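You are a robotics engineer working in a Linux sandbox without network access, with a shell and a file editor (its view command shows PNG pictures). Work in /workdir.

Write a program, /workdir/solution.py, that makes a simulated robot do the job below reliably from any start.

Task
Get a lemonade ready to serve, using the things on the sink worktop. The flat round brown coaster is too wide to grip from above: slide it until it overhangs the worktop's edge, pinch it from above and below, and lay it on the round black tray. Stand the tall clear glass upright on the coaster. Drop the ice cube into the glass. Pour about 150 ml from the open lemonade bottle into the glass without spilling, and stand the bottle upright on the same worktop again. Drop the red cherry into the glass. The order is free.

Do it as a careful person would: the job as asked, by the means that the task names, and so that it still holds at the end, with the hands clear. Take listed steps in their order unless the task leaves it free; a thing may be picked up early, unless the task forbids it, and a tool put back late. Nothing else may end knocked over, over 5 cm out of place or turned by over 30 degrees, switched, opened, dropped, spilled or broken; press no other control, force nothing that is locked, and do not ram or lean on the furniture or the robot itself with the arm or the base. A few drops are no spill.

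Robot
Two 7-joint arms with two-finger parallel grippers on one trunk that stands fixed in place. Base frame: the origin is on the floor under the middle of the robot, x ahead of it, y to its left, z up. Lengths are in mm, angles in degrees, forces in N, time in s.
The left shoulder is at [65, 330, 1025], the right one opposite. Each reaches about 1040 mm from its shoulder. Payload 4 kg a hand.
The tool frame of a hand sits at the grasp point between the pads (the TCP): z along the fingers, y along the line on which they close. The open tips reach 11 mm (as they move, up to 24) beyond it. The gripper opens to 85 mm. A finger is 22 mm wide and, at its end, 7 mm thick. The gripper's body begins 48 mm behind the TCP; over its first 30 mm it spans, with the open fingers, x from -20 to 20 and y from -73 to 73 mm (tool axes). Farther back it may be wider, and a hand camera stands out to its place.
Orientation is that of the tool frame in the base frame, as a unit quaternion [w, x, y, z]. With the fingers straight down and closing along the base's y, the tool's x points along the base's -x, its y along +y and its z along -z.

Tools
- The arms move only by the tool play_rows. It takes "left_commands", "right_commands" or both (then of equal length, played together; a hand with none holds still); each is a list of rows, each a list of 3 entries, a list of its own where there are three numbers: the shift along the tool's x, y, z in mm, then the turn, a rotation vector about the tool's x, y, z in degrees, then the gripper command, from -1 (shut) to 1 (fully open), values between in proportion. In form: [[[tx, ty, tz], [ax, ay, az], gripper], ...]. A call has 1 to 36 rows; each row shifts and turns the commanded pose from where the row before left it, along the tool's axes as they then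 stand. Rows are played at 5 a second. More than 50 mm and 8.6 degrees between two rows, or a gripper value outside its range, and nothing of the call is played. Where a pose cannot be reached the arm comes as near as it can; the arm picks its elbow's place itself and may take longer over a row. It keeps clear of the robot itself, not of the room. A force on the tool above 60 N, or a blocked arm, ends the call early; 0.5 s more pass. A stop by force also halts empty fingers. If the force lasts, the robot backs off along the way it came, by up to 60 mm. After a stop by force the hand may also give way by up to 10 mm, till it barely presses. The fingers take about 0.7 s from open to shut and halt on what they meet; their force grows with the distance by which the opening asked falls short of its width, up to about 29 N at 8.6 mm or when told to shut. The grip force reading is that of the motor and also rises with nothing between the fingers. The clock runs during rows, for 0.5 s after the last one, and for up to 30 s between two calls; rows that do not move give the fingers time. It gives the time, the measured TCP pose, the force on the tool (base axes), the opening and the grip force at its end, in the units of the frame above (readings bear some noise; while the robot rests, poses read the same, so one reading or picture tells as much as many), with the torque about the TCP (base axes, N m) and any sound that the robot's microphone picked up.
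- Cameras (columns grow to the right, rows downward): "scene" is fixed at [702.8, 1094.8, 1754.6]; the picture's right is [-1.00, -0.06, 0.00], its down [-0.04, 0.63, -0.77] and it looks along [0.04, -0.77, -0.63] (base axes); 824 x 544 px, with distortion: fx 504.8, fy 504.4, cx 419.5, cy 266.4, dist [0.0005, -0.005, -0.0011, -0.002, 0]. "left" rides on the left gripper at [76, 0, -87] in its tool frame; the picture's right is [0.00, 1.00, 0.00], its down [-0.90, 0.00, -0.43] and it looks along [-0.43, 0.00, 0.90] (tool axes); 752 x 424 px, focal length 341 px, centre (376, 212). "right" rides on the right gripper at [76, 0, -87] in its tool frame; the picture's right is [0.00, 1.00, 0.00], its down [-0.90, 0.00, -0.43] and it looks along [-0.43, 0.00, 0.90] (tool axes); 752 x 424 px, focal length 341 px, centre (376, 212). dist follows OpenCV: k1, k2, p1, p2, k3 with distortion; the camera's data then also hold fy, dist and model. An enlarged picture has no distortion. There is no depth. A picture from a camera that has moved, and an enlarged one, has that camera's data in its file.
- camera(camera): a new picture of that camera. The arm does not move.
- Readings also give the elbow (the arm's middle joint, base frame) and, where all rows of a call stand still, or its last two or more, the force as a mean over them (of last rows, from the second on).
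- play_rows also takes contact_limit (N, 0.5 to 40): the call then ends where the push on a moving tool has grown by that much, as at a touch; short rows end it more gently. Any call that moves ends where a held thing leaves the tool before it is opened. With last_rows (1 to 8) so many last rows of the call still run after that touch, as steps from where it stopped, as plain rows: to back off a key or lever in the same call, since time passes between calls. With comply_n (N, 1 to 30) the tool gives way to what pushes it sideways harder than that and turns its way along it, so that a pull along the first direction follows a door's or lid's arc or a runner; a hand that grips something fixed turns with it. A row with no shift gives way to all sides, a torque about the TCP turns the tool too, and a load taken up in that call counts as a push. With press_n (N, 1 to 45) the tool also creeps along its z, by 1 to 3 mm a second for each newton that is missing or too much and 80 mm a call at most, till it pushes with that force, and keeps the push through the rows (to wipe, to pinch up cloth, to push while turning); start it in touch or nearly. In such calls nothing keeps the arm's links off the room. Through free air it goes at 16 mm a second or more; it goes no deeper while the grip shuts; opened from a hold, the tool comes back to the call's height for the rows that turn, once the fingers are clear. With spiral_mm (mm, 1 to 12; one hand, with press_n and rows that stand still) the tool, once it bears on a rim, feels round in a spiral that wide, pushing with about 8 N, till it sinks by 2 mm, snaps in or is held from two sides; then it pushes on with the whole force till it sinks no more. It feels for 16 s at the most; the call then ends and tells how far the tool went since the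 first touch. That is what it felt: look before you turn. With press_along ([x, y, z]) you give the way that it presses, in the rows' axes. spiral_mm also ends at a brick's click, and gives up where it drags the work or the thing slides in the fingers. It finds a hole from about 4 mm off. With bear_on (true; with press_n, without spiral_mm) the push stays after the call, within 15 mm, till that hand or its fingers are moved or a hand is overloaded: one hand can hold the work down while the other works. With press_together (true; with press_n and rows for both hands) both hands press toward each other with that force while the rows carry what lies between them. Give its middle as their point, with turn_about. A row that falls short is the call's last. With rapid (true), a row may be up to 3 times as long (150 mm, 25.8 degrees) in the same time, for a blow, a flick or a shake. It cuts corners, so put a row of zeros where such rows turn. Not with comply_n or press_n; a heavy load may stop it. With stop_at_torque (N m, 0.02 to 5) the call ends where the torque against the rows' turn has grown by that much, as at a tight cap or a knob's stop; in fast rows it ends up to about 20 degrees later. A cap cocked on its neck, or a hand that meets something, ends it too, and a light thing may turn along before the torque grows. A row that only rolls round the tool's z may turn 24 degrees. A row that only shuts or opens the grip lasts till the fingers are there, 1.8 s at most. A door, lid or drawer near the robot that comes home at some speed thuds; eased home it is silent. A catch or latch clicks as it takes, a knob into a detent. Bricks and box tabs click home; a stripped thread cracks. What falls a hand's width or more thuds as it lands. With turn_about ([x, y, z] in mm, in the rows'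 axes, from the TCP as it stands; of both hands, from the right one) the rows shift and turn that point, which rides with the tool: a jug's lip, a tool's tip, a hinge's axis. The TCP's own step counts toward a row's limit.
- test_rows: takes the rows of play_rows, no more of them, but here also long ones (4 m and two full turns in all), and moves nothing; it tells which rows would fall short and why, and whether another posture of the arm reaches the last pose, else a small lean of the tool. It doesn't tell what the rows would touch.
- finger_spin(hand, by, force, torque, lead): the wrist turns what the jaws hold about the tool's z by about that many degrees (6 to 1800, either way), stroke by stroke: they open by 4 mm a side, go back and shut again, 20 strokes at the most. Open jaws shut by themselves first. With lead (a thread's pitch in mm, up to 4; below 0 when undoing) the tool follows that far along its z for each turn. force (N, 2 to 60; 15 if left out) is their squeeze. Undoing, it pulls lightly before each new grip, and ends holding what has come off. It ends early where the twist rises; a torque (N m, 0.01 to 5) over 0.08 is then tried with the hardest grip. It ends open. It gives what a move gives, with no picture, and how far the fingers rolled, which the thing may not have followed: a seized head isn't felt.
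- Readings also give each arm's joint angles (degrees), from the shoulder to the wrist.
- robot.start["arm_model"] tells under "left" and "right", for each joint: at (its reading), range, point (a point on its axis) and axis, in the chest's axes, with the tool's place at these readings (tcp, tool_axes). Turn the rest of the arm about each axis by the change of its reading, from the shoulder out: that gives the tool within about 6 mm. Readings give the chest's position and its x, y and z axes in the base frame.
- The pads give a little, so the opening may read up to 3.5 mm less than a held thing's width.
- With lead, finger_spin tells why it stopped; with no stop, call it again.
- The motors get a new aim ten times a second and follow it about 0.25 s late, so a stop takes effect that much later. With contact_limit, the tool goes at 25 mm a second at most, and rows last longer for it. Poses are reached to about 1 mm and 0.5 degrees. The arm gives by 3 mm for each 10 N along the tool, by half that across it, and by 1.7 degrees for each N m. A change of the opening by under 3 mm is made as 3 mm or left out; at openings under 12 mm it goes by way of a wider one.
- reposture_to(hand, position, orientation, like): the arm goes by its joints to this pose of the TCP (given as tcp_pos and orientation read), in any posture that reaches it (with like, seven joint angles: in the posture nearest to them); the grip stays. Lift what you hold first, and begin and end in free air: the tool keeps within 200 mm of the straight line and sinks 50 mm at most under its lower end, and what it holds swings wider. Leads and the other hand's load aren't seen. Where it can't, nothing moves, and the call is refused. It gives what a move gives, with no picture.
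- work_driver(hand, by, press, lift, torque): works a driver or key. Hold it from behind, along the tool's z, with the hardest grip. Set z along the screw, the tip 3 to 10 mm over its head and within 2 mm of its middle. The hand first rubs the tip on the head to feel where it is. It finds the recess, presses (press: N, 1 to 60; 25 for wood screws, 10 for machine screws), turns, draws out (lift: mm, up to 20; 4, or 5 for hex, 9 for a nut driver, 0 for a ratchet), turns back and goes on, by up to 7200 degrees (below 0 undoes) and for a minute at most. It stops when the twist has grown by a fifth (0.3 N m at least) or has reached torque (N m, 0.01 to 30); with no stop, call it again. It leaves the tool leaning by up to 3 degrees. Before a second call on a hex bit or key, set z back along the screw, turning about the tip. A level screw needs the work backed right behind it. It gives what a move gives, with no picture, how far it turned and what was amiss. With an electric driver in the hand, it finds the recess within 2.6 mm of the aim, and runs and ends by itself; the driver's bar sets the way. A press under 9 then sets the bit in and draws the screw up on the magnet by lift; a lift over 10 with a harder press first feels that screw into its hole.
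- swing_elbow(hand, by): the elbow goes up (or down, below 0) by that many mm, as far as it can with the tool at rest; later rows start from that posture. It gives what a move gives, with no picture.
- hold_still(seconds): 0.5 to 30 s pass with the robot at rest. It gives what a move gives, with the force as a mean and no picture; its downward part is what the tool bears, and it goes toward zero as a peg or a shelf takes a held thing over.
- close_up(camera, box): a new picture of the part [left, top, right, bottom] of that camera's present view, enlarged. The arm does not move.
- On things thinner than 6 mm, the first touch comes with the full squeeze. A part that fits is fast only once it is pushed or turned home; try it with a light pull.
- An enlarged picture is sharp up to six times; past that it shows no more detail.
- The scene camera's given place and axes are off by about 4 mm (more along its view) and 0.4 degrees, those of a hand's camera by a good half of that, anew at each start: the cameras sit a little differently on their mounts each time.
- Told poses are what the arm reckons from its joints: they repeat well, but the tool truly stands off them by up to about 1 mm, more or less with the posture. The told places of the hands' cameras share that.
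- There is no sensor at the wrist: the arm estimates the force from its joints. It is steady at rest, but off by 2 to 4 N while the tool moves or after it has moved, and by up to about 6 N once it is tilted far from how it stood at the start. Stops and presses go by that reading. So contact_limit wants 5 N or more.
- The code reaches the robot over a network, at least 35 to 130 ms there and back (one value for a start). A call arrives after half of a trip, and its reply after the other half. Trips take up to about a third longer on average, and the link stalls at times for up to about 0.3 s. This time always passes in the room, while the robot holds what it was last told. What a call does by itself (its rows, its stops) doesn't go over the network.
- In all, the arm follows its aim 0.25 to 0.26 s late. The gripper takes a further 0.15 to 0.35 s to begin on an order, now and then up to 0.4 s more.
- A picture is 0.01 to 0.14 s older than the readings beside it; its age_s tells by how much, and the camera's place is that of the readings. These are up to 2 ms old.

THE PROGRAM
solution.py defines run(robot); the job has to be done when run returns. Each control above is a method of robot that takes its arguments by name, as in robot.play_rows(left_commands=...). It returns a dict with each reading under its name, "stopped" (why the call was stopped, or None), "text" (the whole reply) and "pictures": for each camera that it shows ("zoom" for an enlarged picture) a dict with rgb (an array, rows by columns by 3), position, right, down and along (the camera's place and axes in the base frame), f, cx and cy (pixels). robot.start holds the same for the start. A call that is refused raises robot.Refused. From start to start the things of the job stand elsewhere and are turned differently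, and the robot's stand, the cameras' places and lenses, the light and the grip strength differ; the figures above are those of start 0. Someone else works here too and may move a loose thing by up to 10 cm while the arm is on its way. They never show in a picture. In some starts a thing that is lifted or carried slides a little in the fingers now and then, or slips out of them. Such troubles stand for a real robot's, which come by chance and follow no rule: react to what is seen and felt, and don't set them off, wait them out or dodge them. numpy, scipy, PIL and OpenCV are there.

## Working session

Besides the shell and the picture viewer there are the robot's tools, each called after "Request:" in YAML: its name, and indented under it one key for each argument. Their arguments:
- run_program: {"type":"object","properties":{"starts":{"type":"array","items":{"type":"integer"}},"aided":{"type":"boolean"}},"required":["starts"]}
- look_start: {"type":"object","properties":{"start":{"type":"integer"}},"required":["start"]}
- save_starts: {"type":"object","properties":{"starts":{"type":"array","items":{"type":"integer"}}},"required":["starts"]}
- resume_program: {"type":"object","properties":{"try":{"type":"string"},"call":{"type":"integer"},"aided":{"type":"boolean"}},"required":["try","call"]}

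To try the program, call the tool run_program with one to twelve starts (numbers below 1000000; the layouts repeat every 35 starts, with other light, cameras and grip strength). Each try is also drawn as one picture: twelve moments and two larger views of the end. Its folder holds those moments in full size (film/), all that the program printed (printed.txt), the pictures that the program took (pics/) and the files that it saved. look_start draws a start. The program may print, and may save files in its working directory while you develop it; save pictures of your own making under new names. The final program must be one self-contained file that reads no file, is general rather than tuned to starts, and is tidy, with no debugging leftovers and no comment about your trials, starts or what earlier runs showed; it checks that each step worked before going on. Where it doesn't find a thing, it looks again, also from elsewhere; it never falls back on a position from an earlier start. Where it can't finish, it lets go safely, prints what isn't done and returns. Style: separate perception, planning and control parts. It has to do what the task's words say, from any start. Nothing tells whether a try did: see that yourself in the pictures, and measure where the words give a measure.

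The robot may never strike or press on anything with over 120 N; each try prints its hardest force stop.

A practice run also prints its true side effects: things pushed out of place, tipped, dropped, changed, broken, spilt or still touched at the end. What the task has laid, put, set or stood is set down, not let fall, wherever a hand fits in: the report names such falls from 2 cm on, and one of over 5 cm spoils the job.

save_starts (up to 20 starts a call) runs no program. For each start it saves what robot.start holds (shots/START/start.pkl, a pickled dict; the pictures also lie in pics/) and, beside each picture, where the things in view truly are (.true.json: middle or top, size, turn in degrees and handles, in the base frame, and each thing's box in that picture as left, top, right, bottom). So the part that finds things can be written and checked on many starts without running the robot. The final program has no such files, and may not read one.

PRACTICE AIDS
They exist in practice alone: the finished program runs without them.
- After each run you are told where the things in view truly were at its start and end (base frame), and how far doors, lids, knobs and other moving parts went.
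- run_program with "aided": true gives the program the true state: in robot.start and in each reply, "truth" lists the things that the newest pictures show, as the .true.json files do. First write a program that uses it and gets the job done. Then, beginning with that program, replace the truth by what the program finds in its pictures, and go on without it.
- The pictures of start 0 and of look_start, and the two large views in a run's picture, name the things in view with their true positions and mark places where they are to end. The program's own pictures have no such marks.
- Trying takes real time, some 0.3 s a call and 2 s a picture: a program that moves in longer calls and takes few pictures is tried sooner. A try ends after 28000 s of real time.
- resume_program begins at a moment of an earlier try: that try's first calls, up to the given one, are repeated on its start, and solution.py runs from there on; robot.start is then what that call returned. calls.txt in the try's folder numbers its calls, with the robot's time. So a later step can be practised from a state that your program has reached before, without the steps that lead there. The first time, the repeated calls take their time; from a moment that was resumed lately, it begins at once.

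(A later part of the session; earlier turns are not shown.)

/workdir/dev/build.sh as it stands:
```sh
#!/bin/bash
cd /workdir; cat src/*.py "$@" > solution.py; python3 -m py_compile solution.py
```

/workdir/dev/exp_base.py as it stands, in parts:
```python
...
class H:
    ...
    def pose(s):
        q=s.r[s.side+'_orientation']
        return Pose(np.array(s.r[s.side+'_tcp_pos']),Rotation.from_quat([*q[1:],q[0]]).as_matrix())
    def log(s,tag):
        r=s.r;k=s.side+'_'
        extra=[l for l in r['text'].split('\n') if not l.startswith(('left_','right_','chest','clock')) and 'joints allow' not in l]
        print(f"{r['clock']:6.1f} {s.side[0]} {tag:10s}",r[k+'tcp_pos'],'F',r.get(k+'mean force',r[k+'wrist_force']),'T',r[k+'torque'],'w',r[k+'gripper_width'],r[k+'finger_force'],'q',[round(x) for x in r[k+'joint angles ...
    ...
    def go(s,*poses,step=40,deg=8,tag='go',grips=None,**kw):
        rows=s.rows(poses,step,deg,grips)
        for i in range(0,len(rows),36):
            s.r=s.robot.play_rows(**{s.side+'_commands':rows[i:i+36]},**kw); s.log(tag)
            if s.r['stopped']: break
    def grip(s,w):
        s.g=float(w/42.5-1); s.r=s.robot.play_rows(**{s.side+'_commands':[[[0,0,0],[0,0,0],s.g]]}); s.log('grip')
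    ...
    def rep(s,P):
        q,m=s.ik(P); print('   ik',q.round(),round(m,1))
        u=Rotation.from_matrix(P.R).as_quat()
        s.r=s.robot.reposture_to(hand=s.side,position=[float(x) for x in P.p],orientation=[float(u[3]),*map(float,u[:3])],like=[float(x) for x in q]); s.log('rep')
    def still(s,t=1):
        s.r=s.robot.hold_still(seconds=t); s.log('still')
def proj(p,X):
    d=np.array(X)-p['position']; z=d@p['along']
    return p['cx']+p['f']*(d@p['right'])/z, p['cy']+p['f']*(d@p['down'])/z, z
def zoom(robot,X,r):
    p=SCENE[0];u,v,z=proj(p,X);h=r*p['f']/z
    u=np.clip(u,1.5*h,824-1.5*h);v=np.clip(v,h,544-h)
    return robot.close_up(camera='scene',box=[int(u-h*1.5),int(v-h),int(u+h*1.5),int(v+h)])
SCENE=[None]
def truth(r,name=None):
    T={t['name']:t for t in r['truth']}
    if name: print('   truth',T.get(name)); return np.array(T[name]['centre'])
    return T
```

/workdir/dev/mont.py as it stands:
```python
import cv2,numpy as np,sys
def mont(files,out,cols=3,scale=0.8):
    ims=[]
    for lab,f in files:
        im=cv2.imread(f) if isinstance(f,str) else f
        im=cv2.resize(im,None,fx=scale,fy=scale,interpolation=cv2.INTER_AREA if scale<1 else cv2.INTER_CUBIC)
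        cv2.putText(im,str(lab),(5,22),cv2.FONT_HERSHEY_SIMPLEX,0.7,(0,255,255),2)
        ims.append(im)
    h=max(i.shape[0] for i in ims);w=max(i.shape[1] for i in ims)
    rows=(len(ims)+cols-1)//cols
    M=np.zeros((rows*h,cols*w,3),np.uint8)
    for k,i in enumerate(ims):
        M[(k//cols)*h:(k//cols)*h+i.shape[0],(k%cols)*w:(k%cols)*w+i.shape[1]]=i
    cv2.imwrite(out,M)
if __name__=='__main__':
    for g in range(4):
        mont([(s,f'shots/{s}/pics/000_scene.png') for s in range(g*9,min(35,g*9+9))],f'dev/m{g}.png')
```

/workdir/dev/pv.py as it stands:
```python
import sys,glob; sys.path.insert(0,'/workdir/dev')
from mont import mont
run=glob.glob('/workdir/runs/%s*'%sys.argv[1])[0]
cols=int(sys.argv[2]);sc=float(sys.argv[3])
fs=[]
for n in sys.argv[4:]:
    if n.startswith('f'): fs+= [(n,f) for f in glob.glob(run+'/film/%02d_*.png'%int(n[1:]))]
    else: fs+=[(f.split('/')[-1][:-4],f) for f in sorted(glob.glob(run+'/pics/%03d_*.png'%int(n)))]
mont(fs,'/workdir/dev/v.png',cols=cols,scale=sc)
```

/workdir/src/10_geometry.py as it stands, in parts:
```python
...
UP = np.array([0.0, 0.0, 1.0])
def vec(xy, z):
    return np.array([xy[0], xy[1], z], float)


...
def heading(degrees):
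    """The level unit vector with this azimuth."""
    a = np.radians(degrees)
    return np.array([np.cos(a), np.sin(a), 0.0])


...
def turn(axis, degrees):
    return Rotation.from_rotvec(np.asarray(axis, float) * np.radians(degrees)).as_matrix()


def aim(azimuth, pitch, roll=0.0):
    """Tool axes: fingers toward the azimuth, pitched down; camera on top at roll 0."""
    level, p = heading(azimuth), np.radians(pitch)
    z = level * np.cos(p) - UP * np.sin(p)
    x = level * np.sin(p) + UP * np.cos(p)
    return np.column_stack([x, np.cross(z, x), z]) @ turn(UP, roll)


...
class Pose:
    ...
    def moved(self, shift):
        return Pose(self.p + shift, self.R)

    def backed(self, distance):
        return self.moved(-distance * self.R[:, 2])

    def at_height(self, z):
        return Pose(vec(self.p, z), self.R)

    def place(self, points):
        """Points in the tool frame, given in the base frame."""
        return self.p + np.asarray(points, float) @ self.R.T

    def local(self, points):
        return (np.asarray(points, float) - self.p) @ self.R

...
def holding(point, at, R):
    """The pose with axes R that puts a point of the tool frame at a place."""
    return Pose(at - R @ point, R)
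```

View /workdir/dev/v.png

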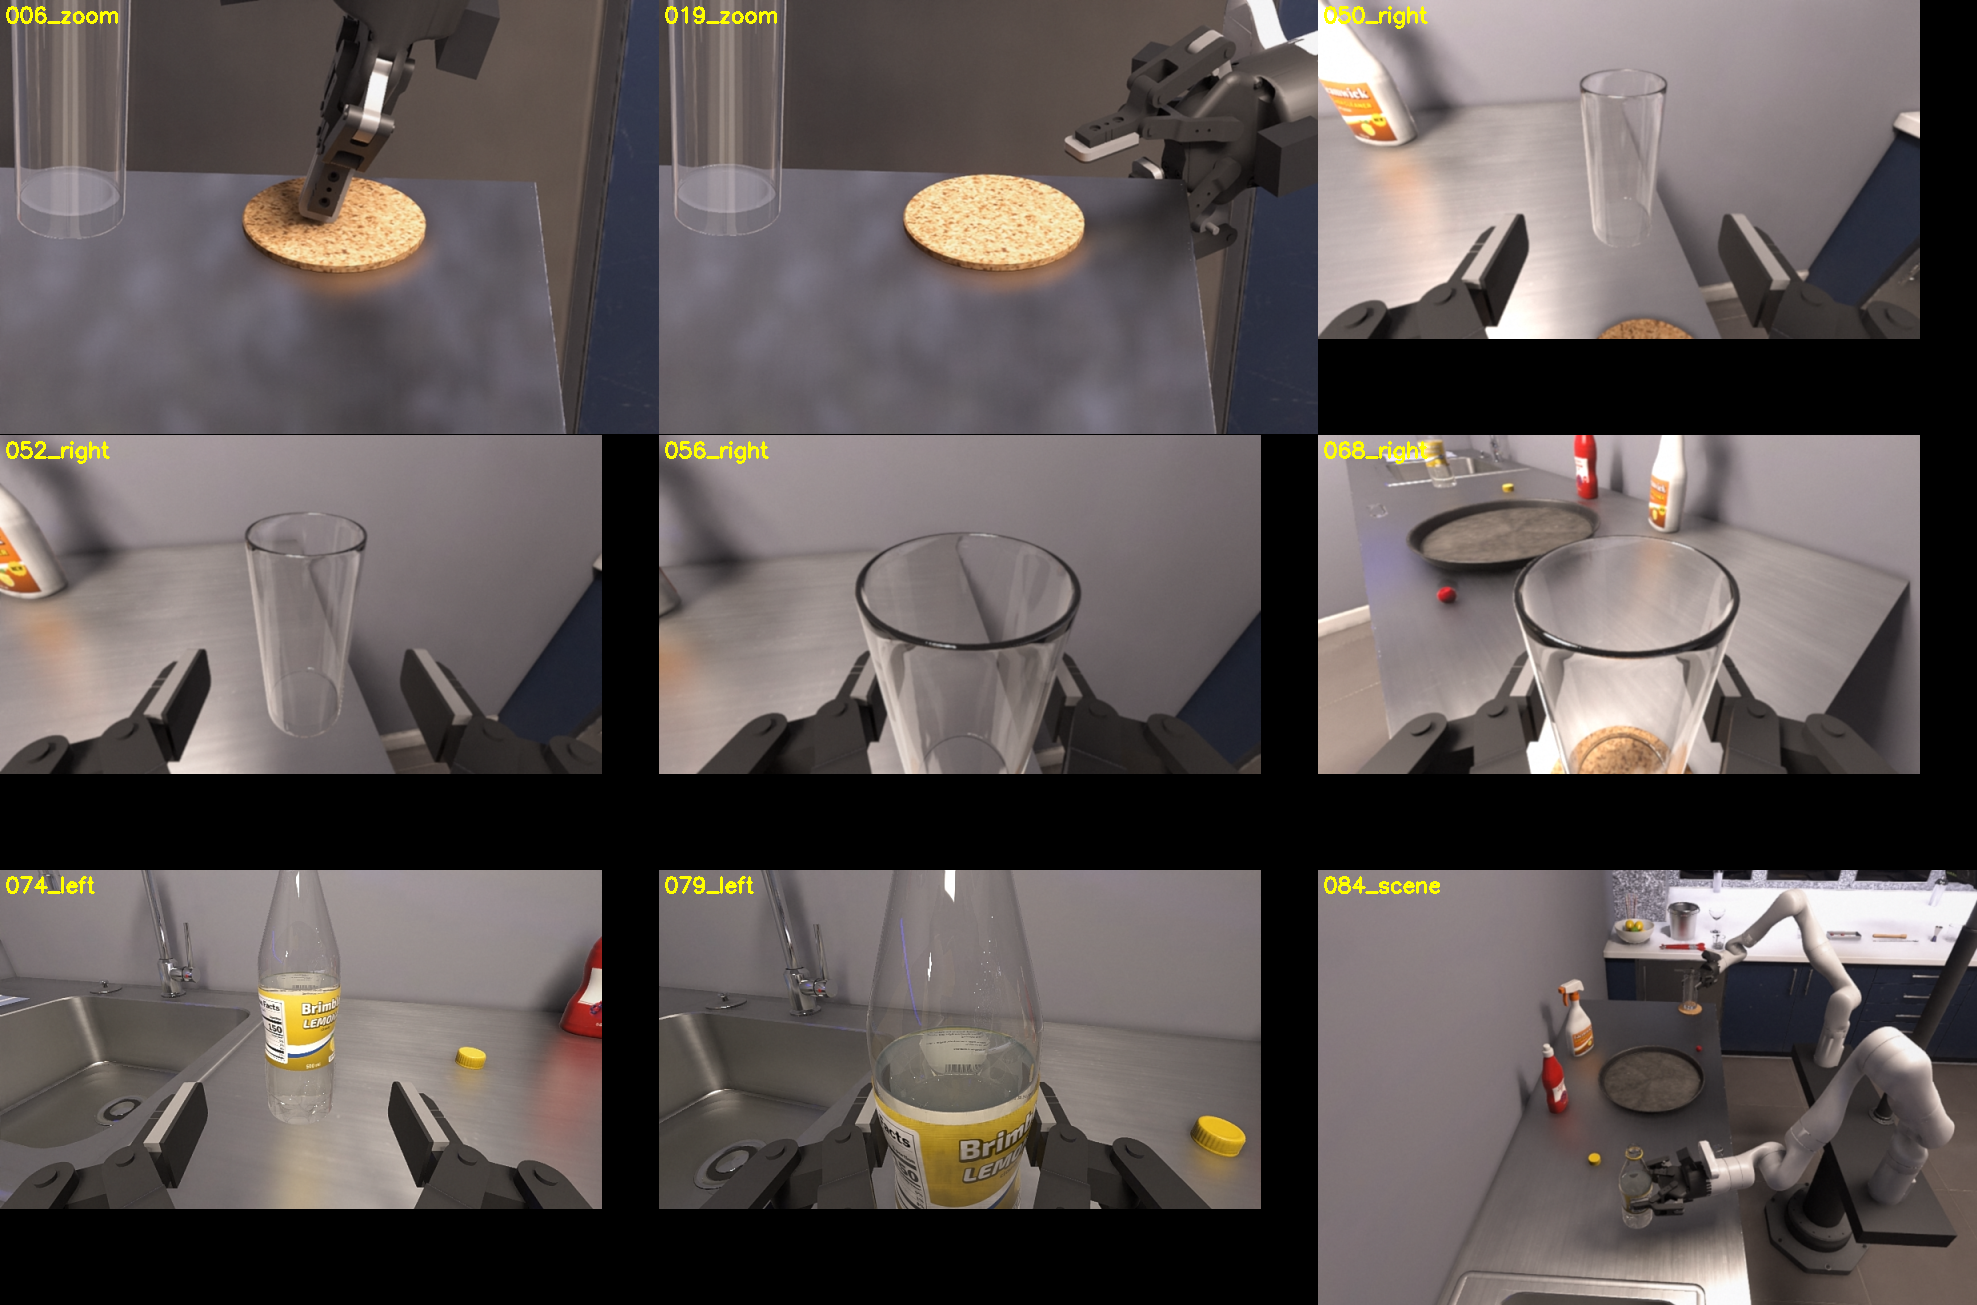

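```bash
cd /workdir
sed -i "s/            if s.r\['stopped'\]: break/            if s.r['stopped']:\n                if 'contact_limit' in kw: break\n                raise RuntimeError('stopped')/" dev/exp_base.py
cat > dev/exp1.py <<'E'
def run(robot):
    SCENE[0]=robot.start['pictures']['scene']
    R=H(robot,'right');L=H(robot,'left')
    c=truth(robot.start,'coaster');tray=truth(robot.start,'round tray');edge=tray[0]-230
    # slide by pressing
    O=aim(0,75)
    tip=np.array([0,0,24.])
    R.grip(0)
    top=holding(tip,vec(c+[10,0,0],916+3),O)
    R.rep(top.at_height(1200))
    R.go(top.moved(UP*15))
    R.go(top.moved(-UP*10),step=3,contact_limit=5,tag='touch')
    down=[float(x) for x in O.T@-UP]
    R.r=robot.play_rows(right_commands=[[[0,0,0],[0,0,0],-1]]*4,press_n=7,press_along=down);R.log('press')
    R.go(R.pose.moved(np.array([edge+14-c[0],40,0])),step=10,tag='drag',press_n=7,press_along=down)
    c=truth(zoom(robot,vec([edge,c[1]],930),120),'coaster')
    R.go(R.pose.moved(UP*60))
    R.grip(50)
    c=truth(robot.camera(camera='right'),'coaster')
    assert abs(c[0]-edge-14)<7
    R.go(R.pose.at_height(1120))
    az=35
    O=aim(az,0,90)
    pin=holding(tip,vec(c,913)-heading(az)*36,O)
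    R.rep(pin.backed(60).at_height(1120))
    R.go(pin.backed(60))
    robot.camera(camera='right')
    R.go(pin,step=12)
    zoom(robot,c,120)
    R.grip(0)
    truth(zoom(robot,c,120),'coaster')
    robot.camera(camera='right')
    R.go(R.pose.moved(UP*80),step=20)
    c=truth(zoom(robot,R.pose.p,150),'coaster')
    loc=R.pose.local(c);print('in hand',loc)
    far=loc+np.array([0,0,50.])
    O=aim(30,32,90)
    lay=holding(far,vec(tray,914+3)+heading(30)*50,O)
    R.go(lay.moved(UP*70),step=30)
    R.go(lay.moved(UP*2),step=10)
    truth(zoom(robot,tray,150),'coaster')
    for w in (20,35,50,65):
        R.grip(w)
        truth(robot.camera(camera='right'),'coaster')
    zoom(robot,tray,150)
    R.go(R.pose.moved(-heading(30)*25),step=6)
    truth(zoom(robot,tray,150),'coaster')
    R.go(R.pose.backed(60),R.pose.backed(60).at_height(1150))
    c=truth(robot.camera(camera='right'),'coaster')
    assert c[2]<920
    # glass
    g=truth(robot.camera(camera='scene'),'tall glass')
    R.grip(85)
    az=-10
    G=Pose(vec(g,1010),aim(az,10))
    R.rep(G.backed(130).at_height(1150))
    R.go(G.backed(130))
    R.go(G,step=15);R.grip(0)
    R.go(R.pose.moved(UP*45),step=15)
    P=Pose(vec(c,1010+10+35),aim(35,10))
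    R.go(P,step=30)
    R.go(P.moved(-UP*28),step=10)
    R.go(P.moved(-UP*45),step=3,contact_limit=5)
    R.grip(85)
    R.go(R.pose.backed(120),step=20)
    g=truth(robot.camera(camera='right'),'tall glass')
    # ice
    i=truth(robot.camera(camera='scene'),'ice cube')
    I=Pose(vec(i,910+23),aim(24,80))
    L.grip(55)
    L.rep(I.at_height(1220))
    L.go(I.backed(100));robot.camera(camera='left')
    L.go(I,step=20);L.grip(0);robot.camera(camera='left')
    L.go(I.at_height(1120),step=30)
    i=truth(robot.camera(camera='left'),'ice cube');loc=L.pose.local(i);print(loc)
    D=holding(loc,vec(g,1060+22),aim(-30,50))
    L.go(D.moved(UP*30),D,step=30)
    robot.camera(camera='right');robot.camera(camera='left')
    L.grip(45)
    truth(robot.camera(camera='right'),'ice cube');robot.camera(camera='left')
    L.go(L.pose.backed(100).at_height(1200));L.grip(85)
    # bottle
    b=truth(robot.camera(camera='scene'),'lemonade bottle')
    B=Pose(vec(b,1010),aim(15,0))
    L.go(Pose(B.backed(200).at_height(1100).p,aim(15,0)));robot.camera(camera='left')
    L.go(B.backed(130))
    L.go(B,step=15);L.still();L.grip(0)
    L.go(L.pose.moved(UP*45),step=10);L.still()
    truth(robot.camera(camera='scene'),'lemonade bottle')
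E
dev/build.sh dev/exp_base.py dev/exp1.py
cat > dev/pr.sh <<'E'
#!/bin/bash
cat /workdir/runs/$1*/printed.txt | sed -e "s/'size': [^]]*\], //" -e "s/\['stops so far[^]]*\]//" -e "s/ T \[[^]]*\]//" -e "s/{'name': //" -e "s/'centre': //" -e "s/'foot_top_z'://" | cut -c1-${2:-200}
E
chmod +x dev/pr.sh
```

```text
(no output)
```

Request:
run_program:
  starts: [0]
  aided: true

```text
start 0: the program crashed; ended at 20 s after 10 calls; force stops 0; side effects: none; picture: runs/005_start0/film.png
truly, at the start (base frame, mm): coaster middle [642.0, -441.0, 913.0], turned 153.0 degrees; round tray middle [770.0, 50.0, 922.0], turned 180.0 degrees; tall glass middle [787.0, -449.0, 985.0], turned 128.0 degrees; ice cube middle [573.0, 356.0, 922.0], turned 114.0 degrees; lemonade bottle middle [766.0, 587.0, 1026.0], turned -25.0 degrees; right sink unit worktop top [838.0, 90.0, 910.0], turned -90.0 degrees; cocktail cherry middle [610.0, -130.0, 919.0], turned 180.0 degrees
truly, at the end (base frame, mm): coaster middle [617.0, -429.0, 913.0], turned 152.0 degrees; round tray middle [770.0, 50.0, 922.0], turned 180.0 degrees; tall glass middle [787.0, -449.0, 985.0], turned 128.0 degrees; ice cube middle [573.0, 356.0, 922.0], turned 114.0 degrees; lemonade bottle middle [766.0, 587.0, 1026.0], turned -25.0 degrees; right sink unit worktop top [838.0, 90.0, 910.0], turned -90.0 degrees; cocktail cherry middle [610.0, -130.0, 919.0], turned 180.0 degrees
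   truth {'name': 'coaster', 'centre': [642.0, -441.0, 913.0], 'size': [100.0, 100.0, 6.0], 'yaw': 153.0, 'tilt': 0, 'foot_top_z': [910.0, 916.0]}
   truth {'name': 'round tray', 'centre': [770.0, 50.0, 922.0], 'size': [350.0, 350.0, 24.0], 'yaw': 180.0, 'tilt': 0, 'foot_top_z': [910.0, 934.0]}
   1.5 r grip       [252.9, -619.7, 1270.8] F [0.1, -0.02, -0.02] T [0.02, -0.02, 0.04] w 0.0 23.6 q [-45, 9, 16, 55, -3, 117, -121]  
   ik [-13.  33.  -2.  35.  -2.  98.  11.] 0.0
   9.0 r rep        [646.4, -440.7, 1200.1] F [-2.0, -1.9, -1.3] T [0.01, -0.44, 0.21] w 0.0 23.4 q [-14, 33, -5, 34, 0, 98, 10]  
  11.0 r go         [646.6, -441.5, 957.3] F [-0.2, -0.6, -1.4] T [-0.22, -0.22, 0.18] w 0.0 23.5 q [-14, 33, -2, 80, -2, 52, 13]  
  13.2 r touch      [646.2, -441.6, 942.0] F [0.0, -2.1, 1.7] T [0.08, 0.09, 0.43] w 0.0 23.1 q [-14, 34, -2, 82, -2, 50, 13] stopped in row 7 (right hand): the force on the tool changed by as much as was asked; the commanded pose now lies on the row's line, as far along as the tool got ["stopped in row 7 (right hand): the force on the tool changed by as much as was asked; the commanded pose now lies on the row's line, as far along as the tool got"]
  14.6 r press      [646.3, -441.5, 942.0] F [-0.7, -2.13, 5.54] T [0.08, 0.15, 0.43] w 0.0 18.8 q [-14, 34, -2, 82, -2, 50, 13]  
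  17.2 r drag       [558.0, -401.4, 936.3] F [0.7, -2.7, -0.1] T [0.24, 0.0, 0.13] w 0.0 0.1 q [-12, 23, -3, 102, -2, 41, 11]  
   truth {'name': 'coaster', 'centre': [617.0, -429.0, 913.0], 'size': [100.0, 100.0, 6.0], 'yaw': 152.0, 'tilt': 0, 'foot_top_z': [910.0, 916.0]}
  18.6 r go         [557.5, -401.5, 997.0] F [0.3, 1.0, 0.4] T [-0.33, 0.07, 0.05] w 0.0 23.6 q [-12, 19, -3, 95, -2, 51, 10]  
  20.3 r grip       [557.6, -401.5, 996.7] F [0.37, 0.85, 0.42] T [-0.33, 0.08, 0.04] w 50.1 0.0 q [-12, 19, -3, 95, -2, 51, 10]  
   truth {'name': 'coaster', 'centre': [617.0, -429.0, 913.0], 'size': [100.0, 100.0, 6.0], 'yaw': 152.0, 'tilt': 0, 'foot_top_z': [910.0, 916.0]}
Traceback (most recent call last):
  File "solution.py", line 244, in run
    assert abs(c[0]-edge-14)<7
           ^^^^^^^^^^^^^^^^^^^
AssertionError
```

```bash
cd /workdir
python3 - <<'E'
s=open('/workdir/dev/exp1.py').read()
a=s.index("    # slide by pressing");b=s.index("    c=truth(zoom(robot,vec([edge")
s=s[:a]+'''    az=-20
    O=aim(az,75)
    tip=np.array([0,0,24.])
    R.grip(55)
    low=np.array([-11,0,20.3])
    top=holding(low,vec(c+heading(az)*57,910),O)
    R.rep(top.at_height(1200))
    R.go(top.moved(UP*15));robot.camera(camera='right')
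    R.go(top.moved(-UP*10),step=3,contact_limit=5,tag='touch')
    print(R.pose.place(low))
    end=c-heading(az)*(c[0]-edge-14)/heading(az)[0]
    z=R.pose.place(low)[2]+1.5
    R.go(holding(low,vec(c+heading(az)*57,z),O))
    R.go(holding(low,vec(end+heading(az)*42,z),O),step=10,tag='drag');print(end)
    robot.camera(camera='right')
'''+s[b:]
s=s.replace("R.go(R.pose.moved(UP*60))\n    R.grip(50)","R.go(R.pose.moved(heading(-20)*8),R.pose.moved(UP*60+heading(-20)*8))\n    R.grip(50)")
open('/workdir/dev/exp1.py','w').write(s)
E
dev/build.sh dev/exp_base.py dev/exp1.py
```

```text
(no output)
```

Request:
run_program:
  starts: [0]
  aided: true

```text
start 0: the program crashed; ended at 2 s after 2 calls; force stops 0; side effects: none; picture: runs/006_start0/film.png
truly, at the start (base frame, mm): coaster middle [642.0, -441.0, 913.0], turned 153.0 degrees; round tray middle [770.0, 50.0, 922.0], turned 180.0 degrees; tall glass middle [787.0, -449.0, 985.0], turned 128.0 degrees; ice cube middle [573.0, 356.0, 922.0], turned 114.0 degrees; lemonade bottle middle [766.0, 587.0, 1026.0], turned -25.0 degrees; right sink unit worktop top [838.0, 90.0, 910.0], turned -90.0 degrees; cocktail cherry middle [610.0, -130.0, 919.0], turned 180.0 degrees
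truly, at the end (base frame, mm): coaster middle [642.0, -441.0, 913.0], turned 153.0 degrees; round tray middle [770.0, 50.0, 922.0], turned 180.0 degrees; tall glass middle [787.0, -449.0, 985.0], turned 128.0 degrees; ice cube middle [573.0, 356.0, 922.0], turned 114.0 degrees; lemonade bottle middle [766.0, 587.0, 1026.0], turned -25.0 degrees; right sink unit worktop top [838.0, 90.0, 910.0], turned -90.0 degrees; cocktail cherry middle [610.0, -130.0, 919.0], turned 180.0 degrees
   truth {'name': 'coaster', 'centre': [642.0, -441.0, 913.0], 'size': [100.0, 100.0, 6.0], 'yaw': 153.0, 'tilt': 0, 'foot_top_z': [910.0, 916.0]}
   truth {'name': 'round tray', 'centre': [770.0, 50.0, 922.0], 'size': [350.0, 350.0, 24.0], 'yaw': 180.0, 'tilt': 0, 'foot_top_z': [910.0, 934.0]}
   1.3 r grip       [252.9, -619.6, 1270.9] F [0.1, -0.02, -0.02] T [0.03, -0.04, 0.04] w 55.2 0.1 q [-45, 9, 16, 55, -3, 117, -121]  
   ik [-11.  53.  12.   2. -11. 117.  -9.] 65.4
Traceback (most recent call last):
  File "solution.py", line 235, in run
    R.rep(top.at_height(1200))
    ~~~~~^^^^^^^^^^^^^^^^^^^^^
  File "solution.py", line 210, in rep
    s.r=s.robot.reposture_to(hand=s.side,position=[float(x) for x in P.p],orientation=[float(u[3]),*map(float,u[:3])],like=[float(x) for x in q]); s.log('rep')
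        ~~~~~~~~~~~~~~~~~~~~^^^^^^^^^^^^^^^^^^^^^^^^^^^^^^^^^^^^^^^^^^^^^^^^^^^^^^^^^^^^^^^^^^^^^^^^^^^^^^^^^^^^^^^^^^^^^^^^^^^^^^^^^^^^^^^^^^^^^
Refused: it found no way there; nothing moved
```

```bash
cd /workdir; sed -i 's/R.rep(top.at_height(1200))/R.rep(top.backed(170))/' dev/exp1.py; dev/build.sh dev/exp_base.py dev/exp1.py
```

```text
(no output)
```

Request:
run_program:
  starts: [0]
  aided: true

```text
start 0: the program ran to its end; ended at 116 s after 80 calls; force stops 0; side effects: lemonade is still touched; picture: runs/007_start0/film.png
truly, at the start (base frame, mm): coaster middle [642.0, -441.0, 913.0], turned 153.0 degrees; round tray middle [770.0, 50.0, 922.0], turned 180.0 degrees; tall glass middle [787.0, -449.0, 985.0], turned 128.0 degrees; ice cube middle [573.0, 356.0, 922.0], turned 114.0 degrees; lemonade bottle middle [766.0, 587.0, 1026.0], turned -25.0 degrees; right sink unit worktop top [838.0, 90.0, 910.0], turned -90.0 degrees; cocktail cherry middle [610.0, -130.0, 919.0], turned 180.0 degrees
truly, at the end (base frame, mm): coaster middle [770.0, 50.0, 917.0], turned 147.0 degrees; round tray middle [770.0, 50.0, 922.0], turned 180.0 degrees; tall glass middle [769.0, 50.0, 995.0], turned 173.0 degrees; lemonade bottle middle [767.0, 588.0, 1071.0], turned -25.0 degrees; right sink unit worktop top [838.0, 90.0, 910.0], turned -90.0 degrees; cocktail cherry middle [610.0, -130.0, 919.0], turned 180.0 degrees; lid middle [900.0, 400.0, 918.0], turned 180.0 degrees; spray bottle middle [1038.0, -110.0, 1045.0], turned -120.0 degrees; spray bottle trigger middle [1056.0, -78.0, 1135.0], turned to -0.0 degrees (shut 0.0, open 20.0); washing-up liquid middle [1048.0, 190.0, 1022.0], turned -100.0 degrees
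truly, parts that move: spray bottle trigger turns from 0 (shut) to 20 (open) degrees: -0 at the start, -0 to -0 on the way, -0 at the end
 20, 6, 85, 2, 65, -23]  
  88.9 l go         [573.5, 355.8, 932.9] F [1.8, 1.9, 3.5] T [-0.18, 0.24, 0.01] w 55.2 0.0 q [3, 27, 6, 93, 1, 50, -23]  
  90.8 l grip       [574.0, 356.3, 935.3] F [0.43, 1.61, 4.51] T [-0.1, 0.08, -0.07] w 26.0 29.2 q [3, 27, 6, 93, 1, 50, -23]  
  93.0 l go         [572.5, 355.8, 1117.6] F [2.1, 1.4, 1.2] T [-0.18, 0.33, -0.1] w 26.0 29.2 q [3, 21, 6, 68, 1, 82, -22]  
   truth {'name': 'ice cube', 'centre': [572.0, 355.0, 1105.0], 'size': [26.0, 26.0, 24.0], 'yaw': 114.0, 'tilt': 0, 'foot_top_z': [1093.0, 1117.0]}
[-2.9018649   0.49742647 12.287463  ]
  96.5 l go         [763.6, 52.3, 1092.8] F [2.0, 0.4, 1.5] T [0.29, 0.16, -0.11] w 26.0 29.1 q [13, 37, -12, 60, 1, 45, 10]  
  98.0 l grip       [763.6, 52.3, 1092.8] F [2.04, 0.81, 2.2] T [0.26, 0.19, -0.15] w 44.5 0.1 q [13, 37, -12, 60, 1, 45, 10]  ['heard: thud']
   truth {'name': 'ice cube', 'centre': [762.0, 55.0, 947.0], 'size': [26.0, 26.0, 24.0], 'yaw': 140.0, 'tilt': 90, 'foot_top_z': [934.0, 960.0]}
  99.9 l go         [707.9, 84.8, 1199.0] F [1.0, 0.3, 1.5] T [0.35, 0.11, -0.19] w 44.8 0.2 q [10, 27, -13, 57, -1, 57, 11]  
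 101.1 l grip       [708.0, 84.7, 1199.0] F [1.1, 0.2, 1.37] T [0.35, 0.11, -0.19] w 84.8 0.1 q [10, 27, -13, 57, -1, 57, 11]  
   truth {'name': 'lemonade bottle', 'centre': [766.0, 587.0, 1026.0], 'size': [66.0, 66.0, 233.0], 'yaw': -25.0, 'tilt': 0, 'foot_top_z': [910.0, 1143.0]}
 105.1 l go         [573.7, 535.0, 1098.8] F [2.0, 0.1, 2.0] T [0.36, 0.01, 0.04] w 84.8 0.1 q [-69, 38, -54, 141, 7, -72, 27]  
 106.6 l go         [640.7, 554.1, 1009.2] F [0.0, 0.9, 3.6] T [0.17, 0.25, -0.01] w 84.8 0.1 q [-58, 57, -44, 130, 13, -80, 34]  
 109.0 l go         [766.9, 586.7, 1010.0] F [1.3, -0.1, 3.4] T [0.25, 0.27, -0.05] w 84.8 0.1 q [-52, 60, -45, 106, 10, -61, 34]  
 110.7 l still      [766.5, 586.7, 1009.9] F [1.23, 0.04, 3.29] T [0.25, 0.26, -0.08] w 84.8 0.0 q [-52, 60, -45, 106, 10, -61, 34]  
 112.6 l grip       [766.2, 587.4, 1010.1] F [0.3, -0.27, 3.34] T [0.3, 0.31, -0.01] w 58.0 27.7 q [-52, 60, -44, 106, 9, -62, 34]  
 114.2 l go         [766.3, 587.9, 1054.8] F [1.0, -0.1, -0.1] T [0.2, 0.16, -0.04] w 58.0 27.9 q [-52, 54, -46, 106, 6, -57, 33]  
 115.8 l still      [766.4, 586.9, 1055.0] F [1.26, 0.58, -0.49] T [0.23, 0.12, -0.18] w 58.0 28.0 q [-52, 54, -46, 106, 6, -57, 33]  
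   truth {'name': 'lemonade bottle', 'centre': [767.0, 588.0, 1071.0], 'size': [66.0, 66.0, 233.0], 'yaw': -25.0, 'tilt': 0, 'foot_top_z': [955.0, 1188.0]}
```

```bash
cd /workdir; dev/pr.sh 007 150; ls runs/007_start0/pics/*.png | xargs -n1 basename | tr '\n' ' '
```

```text
   truth 'coaster', [642.0, -441.0, 913.0], 'yaw': 153.0, 'tilt': 0,  [910.0, 916.0]}
   truth 'round tray', [770.0, 50.0, 922.0], 'yaw': 180.0, 'tilt': 0,  [910.0, 934.0]}
   1.2 r grip       [252.9, -619.7, 1270.9] F [0.1, -0.03, -0.02] w 55.2 0.1 q [-45, 9, 16, 55, -3, 117, -121]  
   ik [-8. 31.  4. 57.  0. 77. -9.] 0.0
   7.7 r rep        [659.6, -446.6, 1096.2] F [-1.7, -1.3, 0.4] w 55.2 0.0 q [-8, 31, 4, 57, 0, 77, -9]  
   9.3 r go         [699.8, -462.7, 947.5] F [0.5, -0.7, -0.2] w 55.2 0.0 q [-9, 41, 4, 67, 0, 57, -8]  
  11.8 r touch      [700.6, -462.9, 932.1] F [0.3, -1.0, 0.8] w 55.7 0.0 q [-9, 42, 4, 69, 0, 55, -9] stopped in row 9 (right hand): the force on the 
[ 695.62502577 -461.05992986  909.6288235 ]
  12.6 r go         [700.8, -462.0, 933.2] F [0.5, -2.5, 0.0] w 55.2 0.0 q [-9, 42, 4, 68, 0, 56, -8]  
  15.4 r drag       [598.5, -425.3, 934.1] F [-1.5, 0.0, -0.2] w 55.2 0.0 q [-6, 28, 4, 93, 1, 44, -11]  
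[ 554.         -408.97061938  913.        ]
   truth 'coaster', [554.0, -409.0, 913.0], 'yaw': 151.0, 'tilt': 0,  [910.0, 916.0]}
  17.0 r go         [605.7, -427.8, 994.8] F [-0.4, -1.0, -1.2] w 55.2 0.0 q [-6, 26, 4, 85, 1, 55, -11]  
  18.2 r grip       [605.8, -427.8, 994.9] F [-0.49, -1.16, -0.71] w 50.4 0.1 q [-6, 26, 4, 85, 1, 55, -11]  
   truth 'coaster', [554.0, -409.0, 913.0], 'yaw': 151.0, 'tilt': 0,  [910.0, 916.0]}
  19.9 r go         [605.8, -428.6, 1119.9] F [0.4, -1.6, 1.4] w 50.4 0.1 q [-6, 23, 5, 66, 1, 76, -10]  
   ik [-70.  29.  -5. 122. -79.  93.  61.] 0.0
  24.9 r rep        [455.4, -478.3, 1119.6] F [0.1, -4.6, -4.2] w 50.4 0.0 q [-70, 29, -4, 122, -79, 94, 61]  
  26.8 r go         [456.1, -477.2, 912.8] F [-0.5, -3.9, -3.7] w 50.4 0.0 q [-69, 62, -3, 121, -78, 87, 92]  
  28.6 r go         [504.4, -443.6, 913.6] F [-3.5, -3.5, -3.1] w 50.4 0.1 q [-62, 62, -7, 122, -86, 83, 94]  
  30.3 r grip       [501.6, -444.7, 913.3] F [-5.9, -4.02, -3.9] w 5.9 27.5 q [-63, 62, -7, 122, -86, 83, 94]  
   truth 'coaster', [554.0, -409.0, 913.0], 'yaw': 151.0, 'tilt': 0,  [910.0, 916.0]}
  32.0 r go         [504.9, -443.0, 993.0] F [0.4, -4.9, -4.5] w 5.9 27.8 q [-63, 49, -8, 125, -87, 84, 83]  
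   truth 'coaster', [557.0, -407.0, 993.0], 'yaw': 151.0, 'tilt': 0,  [989.0, 996.0]}
in hand [ 0.49796094 -0.32125179 63.32502532]
  36.4 r go         [731.6, 25.0, 1048.5] F [-0.2, -3.2, -1.8] w 5.9 27.3 q [24, 33, -5, 88, -150, 0, 63]  
  38.4 r go         [729.6, 28.1, 979.1] F [0.5, -3.0, -1.8] w 5.9 27.9 q [31, 39, 6, 93, -152, 11, 61]  
   truth 'coaster', [776.0, 55.0, 945.0], 'yaw': 142.0, 'tilt': 32,  [907.0, 983.0]}
  39.8 r grip       [729.6, 27.8, 978.9] F [0.4, -2.96, -1.93] w 19.9 0.0 q [31, 39, 6, 93, -152, 11, 61]  
   truth 'coaster', [774.0, 53.0, 941.0], 'yaw': 143.0, 'tilt': 30,  [905.0, 977.0]}
  41.2 r grip       [729.6, 27.8, 978.8] F [0.41, -2.97, -1.9] w 34.7 0.1 q [31, 39, 6, 93, -152, 11, 61]  
   truth 'coaster', [772.0, 52.0, 937.0], 'yaw': 143.0, 'tilt': 25,  [906.0, 969.0]}
  42.6 r grip       [729.6, 27.8, 978.8] F [0.43, -2.94, -1.89] w 50.1 0.2 q [31, 39, 6, 93, -152, 11, 61]  
   truth 'coaster', [770.0, 51.0, 934.0], 'yaw': 144.0, 'tilt': 21,  [907.0, 961.0]}
  44.0 r grip       [729.6, 27.8, 978.9] F [0.46, -2.89, -1.84] w 64.7 0.0 q [31, 39, 6, 93, -152, 11, 61]  
   truth 'coaster', [769.0, 50.0, 917.0], 'yaw': 147.0, 'tilt': 0,  [914.0, 920.0]}
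  45.9 r go         [708.1, 14.5, 978.6] F [-0.2, -1.4, -1.1] w 65.2 0.0 q [33, 36, 9, 99, -153, 15, 62]  
   truth 'coaster', [769.0, 50.0, 917.0], 'yaw': 147.0, 'tilt': 0,  [914.0, 920.0]}
  48.0 r go         [663.1, -10.6, 1150.6] F [-1.7, -2.5, -3.6] w 64.7 0.0 q [7, 20, -27, 92, -148, -13, 65]  
   truth 'coaster', [769.0, 50.0, 917.0], 'yaw': 147.0, 'tilt': 0,  [914.0, 920.0]}
   truth 'tall glass', [787.0, -449.0, 985.0], 'yaw': 128.0, 'tilt': 0,  [910.0, 1060.0]}
  49.5 r grip       [663.2, -10.2, 1150.1] F [-1.61, -2.7, -3.66] w 84.8 0.1 q [7, 20, -27, 93, -148, -13, 65]  
   ik [ -5.  12.   4. 125.  -1. -37.   0.] 0.0
  57.7 r rep        [660.5, -427.1, 1149.9] F [-0.5, -4.8, -1.6] w 84.8 0.1 q [-7, 13, 2, 125, -2, -38, 1]  
  59.0 r go         [660.7, -427.2, 1033.2] F [-0.7, -3.1, -1.0] w 84.8 0.2 q [-6, 30, 4, 133, 0, -63, -2]  
  61.5 r go         [787.5, -448.7, 1009.3] F [0.1, -3.5, -1.1] w 84.8 0.1 q [-6, 42, 4, 109, 0, -51, -2]  
  63.5 r grip       [787.3, -448.4, 1009.8] F [0.1, -3.91, -1.29] w 62.4 28.6 q [-6, 42, 4, 110, 0, -51, -2]  
  64.7 r go         [787.8, -448.7, 1053.8] F [-0.8, -4.0, -3.9] w 62.4 28.7 q [-6, 36, 4, 108, 0, -44, -2]  
  68.8 r go         [769.2, 50.5, 1055.3] F [0.1, -3.7, -5.9] w 62.4 28.4 q [16, 44, -13, 93, 13, -36, 0]  
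  70.1 r go         [769.2, 50.2, 1026.6] F [-0.2, -4.0, -7.2] w 62.4 28.4 q [16, 47, -13, 94, 13, -39, 1]  
  72.0 r go         [769.3, 49.7, 1019.8] F [-1.2, -3.4, -4.1] w 62.4 29.2 q [16, 47, -13, 94, 13, -40, 1] stopped in row 6 (right hand): the force on
  73.2 r grip       [769.3, 49.8, 1019.8] F [-0.71, -3.34, -4.13] w 84.8 0.1 q [16, 47, -13, 94, 13, -40, 1]  
  75.5 r go         [672.3, -17.7, 1041.2] F [-0.1, -2.7, -3.2] w 84.8 0.1 q [11, 36, -14, 117, 15, -51, 1]  
   truth 'tall glass', [769.0, 50.0, 995.0], 'yaw': 173.0, 'tilt': 0,  [920.0, 1070.0]}
   truth 'ice cube', [573.0, 356.0, 922.0], 'yaw': 114.0, 'tilt': 0,  [910.0, 934.0]}
  77.2 l grip       [373.7, 335.2, 1129.0] F [1.79, 1.45, 0.42] w 55.2 0.1 q [93, 9, 109, 93, -9, 90, -164]  
   ik [  2.  24.   6.  45.   1. 102. -21.] 0.0
  85.3 l rep        [572.5, 355.6, 1219.7] F [1.0, 0.7, -0.2] w 55.2 0.1 q [3, 24, 7, 44, 1, 102, -21]  
  86.9 l go         [557.1, 348.1, 1031.8] F [1.2, 1.8, 2.6] w 55.2 0.1 q [4, 20, 6, 85, 2, 65, -23]  
  88.9 l go         [573.5, 355.8, 932.9] F [1.8, 1.9, 3.5] w 55.2 0.0 q [3, 27, 6, 93, 1, 50, -23]  
  90.8 l grip       [574.0, 356.3, 935.3] F [0.43, 1.61, 4.51] w 26.0 29.2 q [3, 27, 6, 93, 1, 50, -23]  
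  93.0 l go         [572.5, 355.8, 1117.6] F [2.1, 1.4, 1.2] w 26.0 29.2 q [3, 21, 6, 68, 1, 82, -22]  
   truth 'ice cube', [572.0, 355.0, 1105.0], 'yaw': 114.0, 'tilt': 0,  [1093.0, 1117.0]}
[-2.9018649   0.49742647 12.287463  ]
  96.5 l go         [763.6, 52.3, 1092.8] F [2.0, 0.4, 1.5] w 26.0 29.1 q [13, 37, -12, 60, 1, 45, 10]  
  98.0 l grip       [763.6, 52.3, 1092.8] F [2.04, 0.81, 2.2] w 44.5 0.1 q [13, 37, -12, 60, 1, 45, 10]  ['heard: thud']
   truth 'ice cube', [762.0, 55.0, 947.0], 'yaw': 140.0, 'tilt': 90,  [934.0, 960.0]}
  99.9 l go         [707.9, 84.8, 1199.0] F [1.0, 0.3, 1.5] w 44.8 0.2 q [10, 27, -13, 57, -1, 57, 11]  
 101.1 l grip       [708.0, 84.7, 1199.0] F [1.1, 0.2, 1.37] w 84.8 0.1 q [10, 27, -13, 57, -1, 57, 11]  
   truth 'lemonade bottle', [766.0, 587.0, 1026.0], 'yaw': -25.0, 'tilt': 0,  [910.0, 1143.0]}
 105.1 l go         [573.7, 535.0, 1098.8] F [2.0, 0.1, 2.0] w 84.8 0.1 q [-69, 38, -54, 141, 7, -72, 27]  
 106.6 l go         [640.7, 554.1, 1009.2] F [0.0, 0.9, 3.6] w 84.8 0.1 q [-58, 57, -44, 130, 13, -80, 34]  
 109.0 l go         [766.9, 586.7, 1010.0] F [1.3, -0.1, 3.4] w 84.8 0.1 q [-52, 60, -45, 106, 10, -61, 34]  
 110.7 l still      [766.5, 586.7, 1009.9] F [1.23, 0.04, 3.29] w 84.8 0.0 q [-52, 60, -45, 106, 10, -61, 34]  
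 112.6 l grip       [766.2, 587.4, 1010.1] F [0.3, -0.27, 3.34] w 58.0 27.7 q [-52, 60, -44, 106, 9, -62, 34]  
 114.2 l go         [766.3, 587.9, 1054.8] F [1.0, -0.1, -0.1] w 58.0 27.9 q [-52, 54, -46, 106, 6, -57, 33]  
 115.8 l still      [766.4, 586.9, 1055.0] F [1.26, 0.58, -0.49] w 58.0 28.0 q [-52, 54, -46, 106, 6, -57, 33]  
   truth 'lemonade bottle', [767.0, 588.0, 1071.0], 'yaw': -25.0, 'tilt': 0,  [955.0, 1188.0]}
000_left.png 000_right.png 000_scene.png 005_right.png 010_right.png 011_zoom.png 014_right.png 019_right.png 021_zoom.png 024_zoom.png 025_right.png 027_zoom.png 031_zoom.png 033_right.png 035_right.png 038_right.png 040_right.png 041_zoom.png 043_zoom.png 046_right.png 047_scene.png 063_right.png 064_scene.png 069_left.png 073_left.png 075_left.png 078_right.png 079_left.png 081_right.png 082_left.png 085_scene.png 087_left.png 096_scene.png 
```

```bash
cd /workdir
cat > dev/exp2.py <<'E'
def hzoom(robot,H_,X,r):
    P=H_.pose
    p=dict(position=P.place([76,0,-87]),right=P.R@[0,1,0],down=P.R@[-0.9035,0,-0.4285],along=P.R@[-0.4285,0,0.9035],f=341.1,cx=376,cy=212)
    u,v,z=proj(p,X);h=r*p['f']/z
    u=np.clip(u,1.77*h,752-1.77*h);v=np.clip(v,h,424-h)
    return robot.close_up(camera=H_.side,box=[int(u-h*1.77),int(v-h),int(u+h*1.77),int(v+h)])
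def run(robot):
    SCENE[0]=robot.camera(camera='scene')['pictures']['scene']
    R=H(robot,'right');L=H(robot,'left');L.g=-1
    g=np.array([769,50,920.])
    R.go(Pose(vec(g-heading(50)*170,1035),aim(50,0)))
    az=-10;d=heading(az-90)
    lip=np.array([133,11,0.])
    def at(t,h=22):
        return holding(lip,vec(g-d*8,1070+h),turn(heading(az),t)@aim(az,0))
    L.go(Pose(vec(g-d*170,1055),aim(az,0)),step=20,deg=4)
    robot.camera(camera='right')
    L.go(at(30,70),at(45,50),at(60,30),step=15,deg=4)
    for t in (60,66,70,73,76,78,80,82,84,86,88,90):
        L.go(at(t),deg=1)
        L.still(3);L.still(1)
        print('tilt',t);truth(robot.camera(camera='right'),'lemonade bottle')
        if t in (76,84,90): zoom(robot,g+UP*100,130)
    L.go(at(70),at(60,30),at(45,50),at(30,70),Pose(vec(g-d*170,1055),aim(az,0)),step=15,deg=4);L.still(2)
    robot.camera(camera='right');robot.camera(camera='left');zoom(robot,g+UP*80,100)
    for pitch in (0,20,40):
        R.go(holding(np.array([76,0,-87.])+np.array([-0.4285,0,0.9035])*300,g+UP*75,aim(50,pitch)))
        hzoom(robot,R,g+UP*75,95)
E
dev/build.sh dev/exp_base.py dev/exp2.py
```

```text
(no output)
```

Request:
resume_program:
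  try: "007_start0"
  call: 80
  aided: true

```text
start 0: the program ran to its end; ended at 219 s after 67 calls; force stops 0; side effects: lemonade is still touched; picture: runs/008_start0/film.png
truly, at the start (base frame, mm): coaster middle [642.0, -441.0, 913.0], turned 153.0 degrees; round tray middle [770.0, 50.0, 922.0], turned 180.0 degrees; tall glass middle [787.0, -449.0, 985.0], turned 128.0 degrees; ice cube middle [573.0, 356.0, 922.0], turned 114.0 degrees; lemonade bottle middle [766.0, 587.0, 1026.0], turned -25.0 degrees; right sink unit worktop top [838.0, 90.0, 910.0], turned -90.0 degrees; cocktail cherry middle [610.0, -130.0, 919.0], turned 180.0 degrees
truly, at the end (base frame, mm): coaster middle [770.0, 50.0, 917.0], turned 147.0 degrees; round tray middle [770.0, 50.0, 922.0], turned 180.0 degrees; tall glass middle [769.0, 50.0, 995.0], turned 173.0 degrees; lemonade bottle middle [797.0, 219.0, 1075.0], turned -55.0 degrees; cocktail cherry middle [610.0, -130.0, 919.0], turned 180.0 degrees; lid middle [900.0, 400.0, 918.0], turned 180.0 degrees; washing-up liquid middle [1048.0, 190.0, 1022.0], turned -100.0 degrees; spray bottle trigger middle [1056.0, -78.0, 1135.0], turned to -0.0 degrees (shut 0.0, open 20.0); spray bottle middle [1038.0, -110.0, 1045.0], turned -120.0 degrees
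truly, parts that move: spray bottle trigger turns from 0 (shut) to 20 (open) degrees: -0 at the start, -0 to -0 on the way, -0 at the end
le', 'centre': [791.0, 174.0, 1091.0], 'size': [66.0, 66.0, 233.0], 'yaw': -16.0, 'tilt': 84, 'foot_top_z': [1031.0, 1150.0]}
 187.3 l go         [793.0, 189.5, 1093.9] F [0.1, 0.5, -0.2] T [0.51, 0.06, -0.32] w 58.0 28.3 q [-1, 40, -18, 107, -4, -57, 100]  
 190.9 l still      [793.0, 189.5, 1093.9] F [0.06, 0.44, -0.09] T [0.51, 0.05, -0.31] w 58.0 28.6 q [-1, 40, -18, 107, -4, -57, 100]  
 192.5 l still      [793.0, 189.5, 1093.9] F [0.09, 0.46, 0.05] T [0.51, 0.06, -0.32] w 58.0 28.3 q [-1, 40, -18, 107, -4, -57, 100]  
tilt 86
   truth {'name': 'lemonade bottle', 'centre': [791.0, 174.0, 1095.0], 'size': [66.0, 66.0, 233.0], 'yaw': -14.0, 'tilt': 86, 'foot_top_z': [1040.0, 1151.0]}
 193.7 l go         [794.3, 189.1, 1098.9] F [2.3, 1.2, -0.3] T [0.56, -0.11, -0.44] w 58.0 27.7 q [-1, 40, -18, 107, -4, -56, 101]  
 197.3 l still      [794.0, 189.2, 1098.5] F [2.11, 0.71, -0.45] T [0.58, -0.17, -0.32] w 58.0 27.6 q [-1, 40, -18, 107, -4, -56, 101]  
 198.9 l still      [794.0, 189.2, 1098.5] F [2.11, 0.73, -0.26] T [0.57, -0.15, -0.33] w 58.0 27.9 q [-1, 40, -18, 107, -4, -56, 101]  
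tilt 88
   truth {'name': 'lemonade bottle', 'centre': [792.0, 173.0, 1099.0], 'size': [66.0, 66.0, 233.0], 'yaw': -12.0, 'tilt': 88, 'foot_top_z': [1048.0, 1150.0]}
 200.3 l go         [793.2, 188.1, 1103.1] F [0.6, 0.9, 0.2] T [0.66, 0.09, -0.21] w 58.0 28.3 q [0, 39, -17, 107, -4, -55, 103]  
 203.9 l still      [793.3, 188.5, 1103.0] F [1.22, 1.27, -0.13] T [0.65, 0.01, -0.26] w 58.0 27.5 q [0, 39, -17, 107, -4, -55, 103]  
 205.5 l still      [793.3, 188.5, 1103.0] F [1.22, 1.24, 0.04] T [0.65, 0.02, -0.28] w 58.0 27.6 q [0, 39, -17, 107, -4, -55, 103]  
tilt 90
   truth {'name': 'lemonade bottle', 'centre': [791.0, 173.0, 1103.0], 'size': [66.0, 66.0, 233.0], 'yaw': -11.0, 'tilt': 90, 'foot_top_z': [1056.0, 1151.0]}
 211.2 l go         [798.9, 218.0, 1054.7] F [0.8, 0.0, 1.8] T [0.57, 0.1, -0.17] w 56.8 25.2 q [-24, 56, -50, 107, 0, -61, 40]  
 213.8 l still      [799.0, 218.0, 1055.2] F [0.7, -0.37, 1.8] T [0.57, 0.06, -0.1] w 56.8 24.6 q [-24, 56, -50, 107, 0, -61, 40]  
 215.1 r go         [651.0, -91.5, 1046.7] F [1.0, -5.2, -3.1] T [-0.05, -0.39, 0.52] w 84.8 0.1 q [-12, 43, -17, 117, 53, -68, -10]  
 216.7 r go         [669.4, -69.2, 1107.9] F [-0.5, -4.3, -2.4] T [0.2, -0.61, 0.39] w 84.8 0.0 q [-7, 26, -16, 103, 80, -36, -53]  
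 218.9 r go         [700.6, -31.5, 1153.4] F [-0.3, -5.5, -2.5] T [0.43, -0.45, 0.35] w 84.8 0.1 q [19, 27, 10, 72, 134, -48, -120]
```

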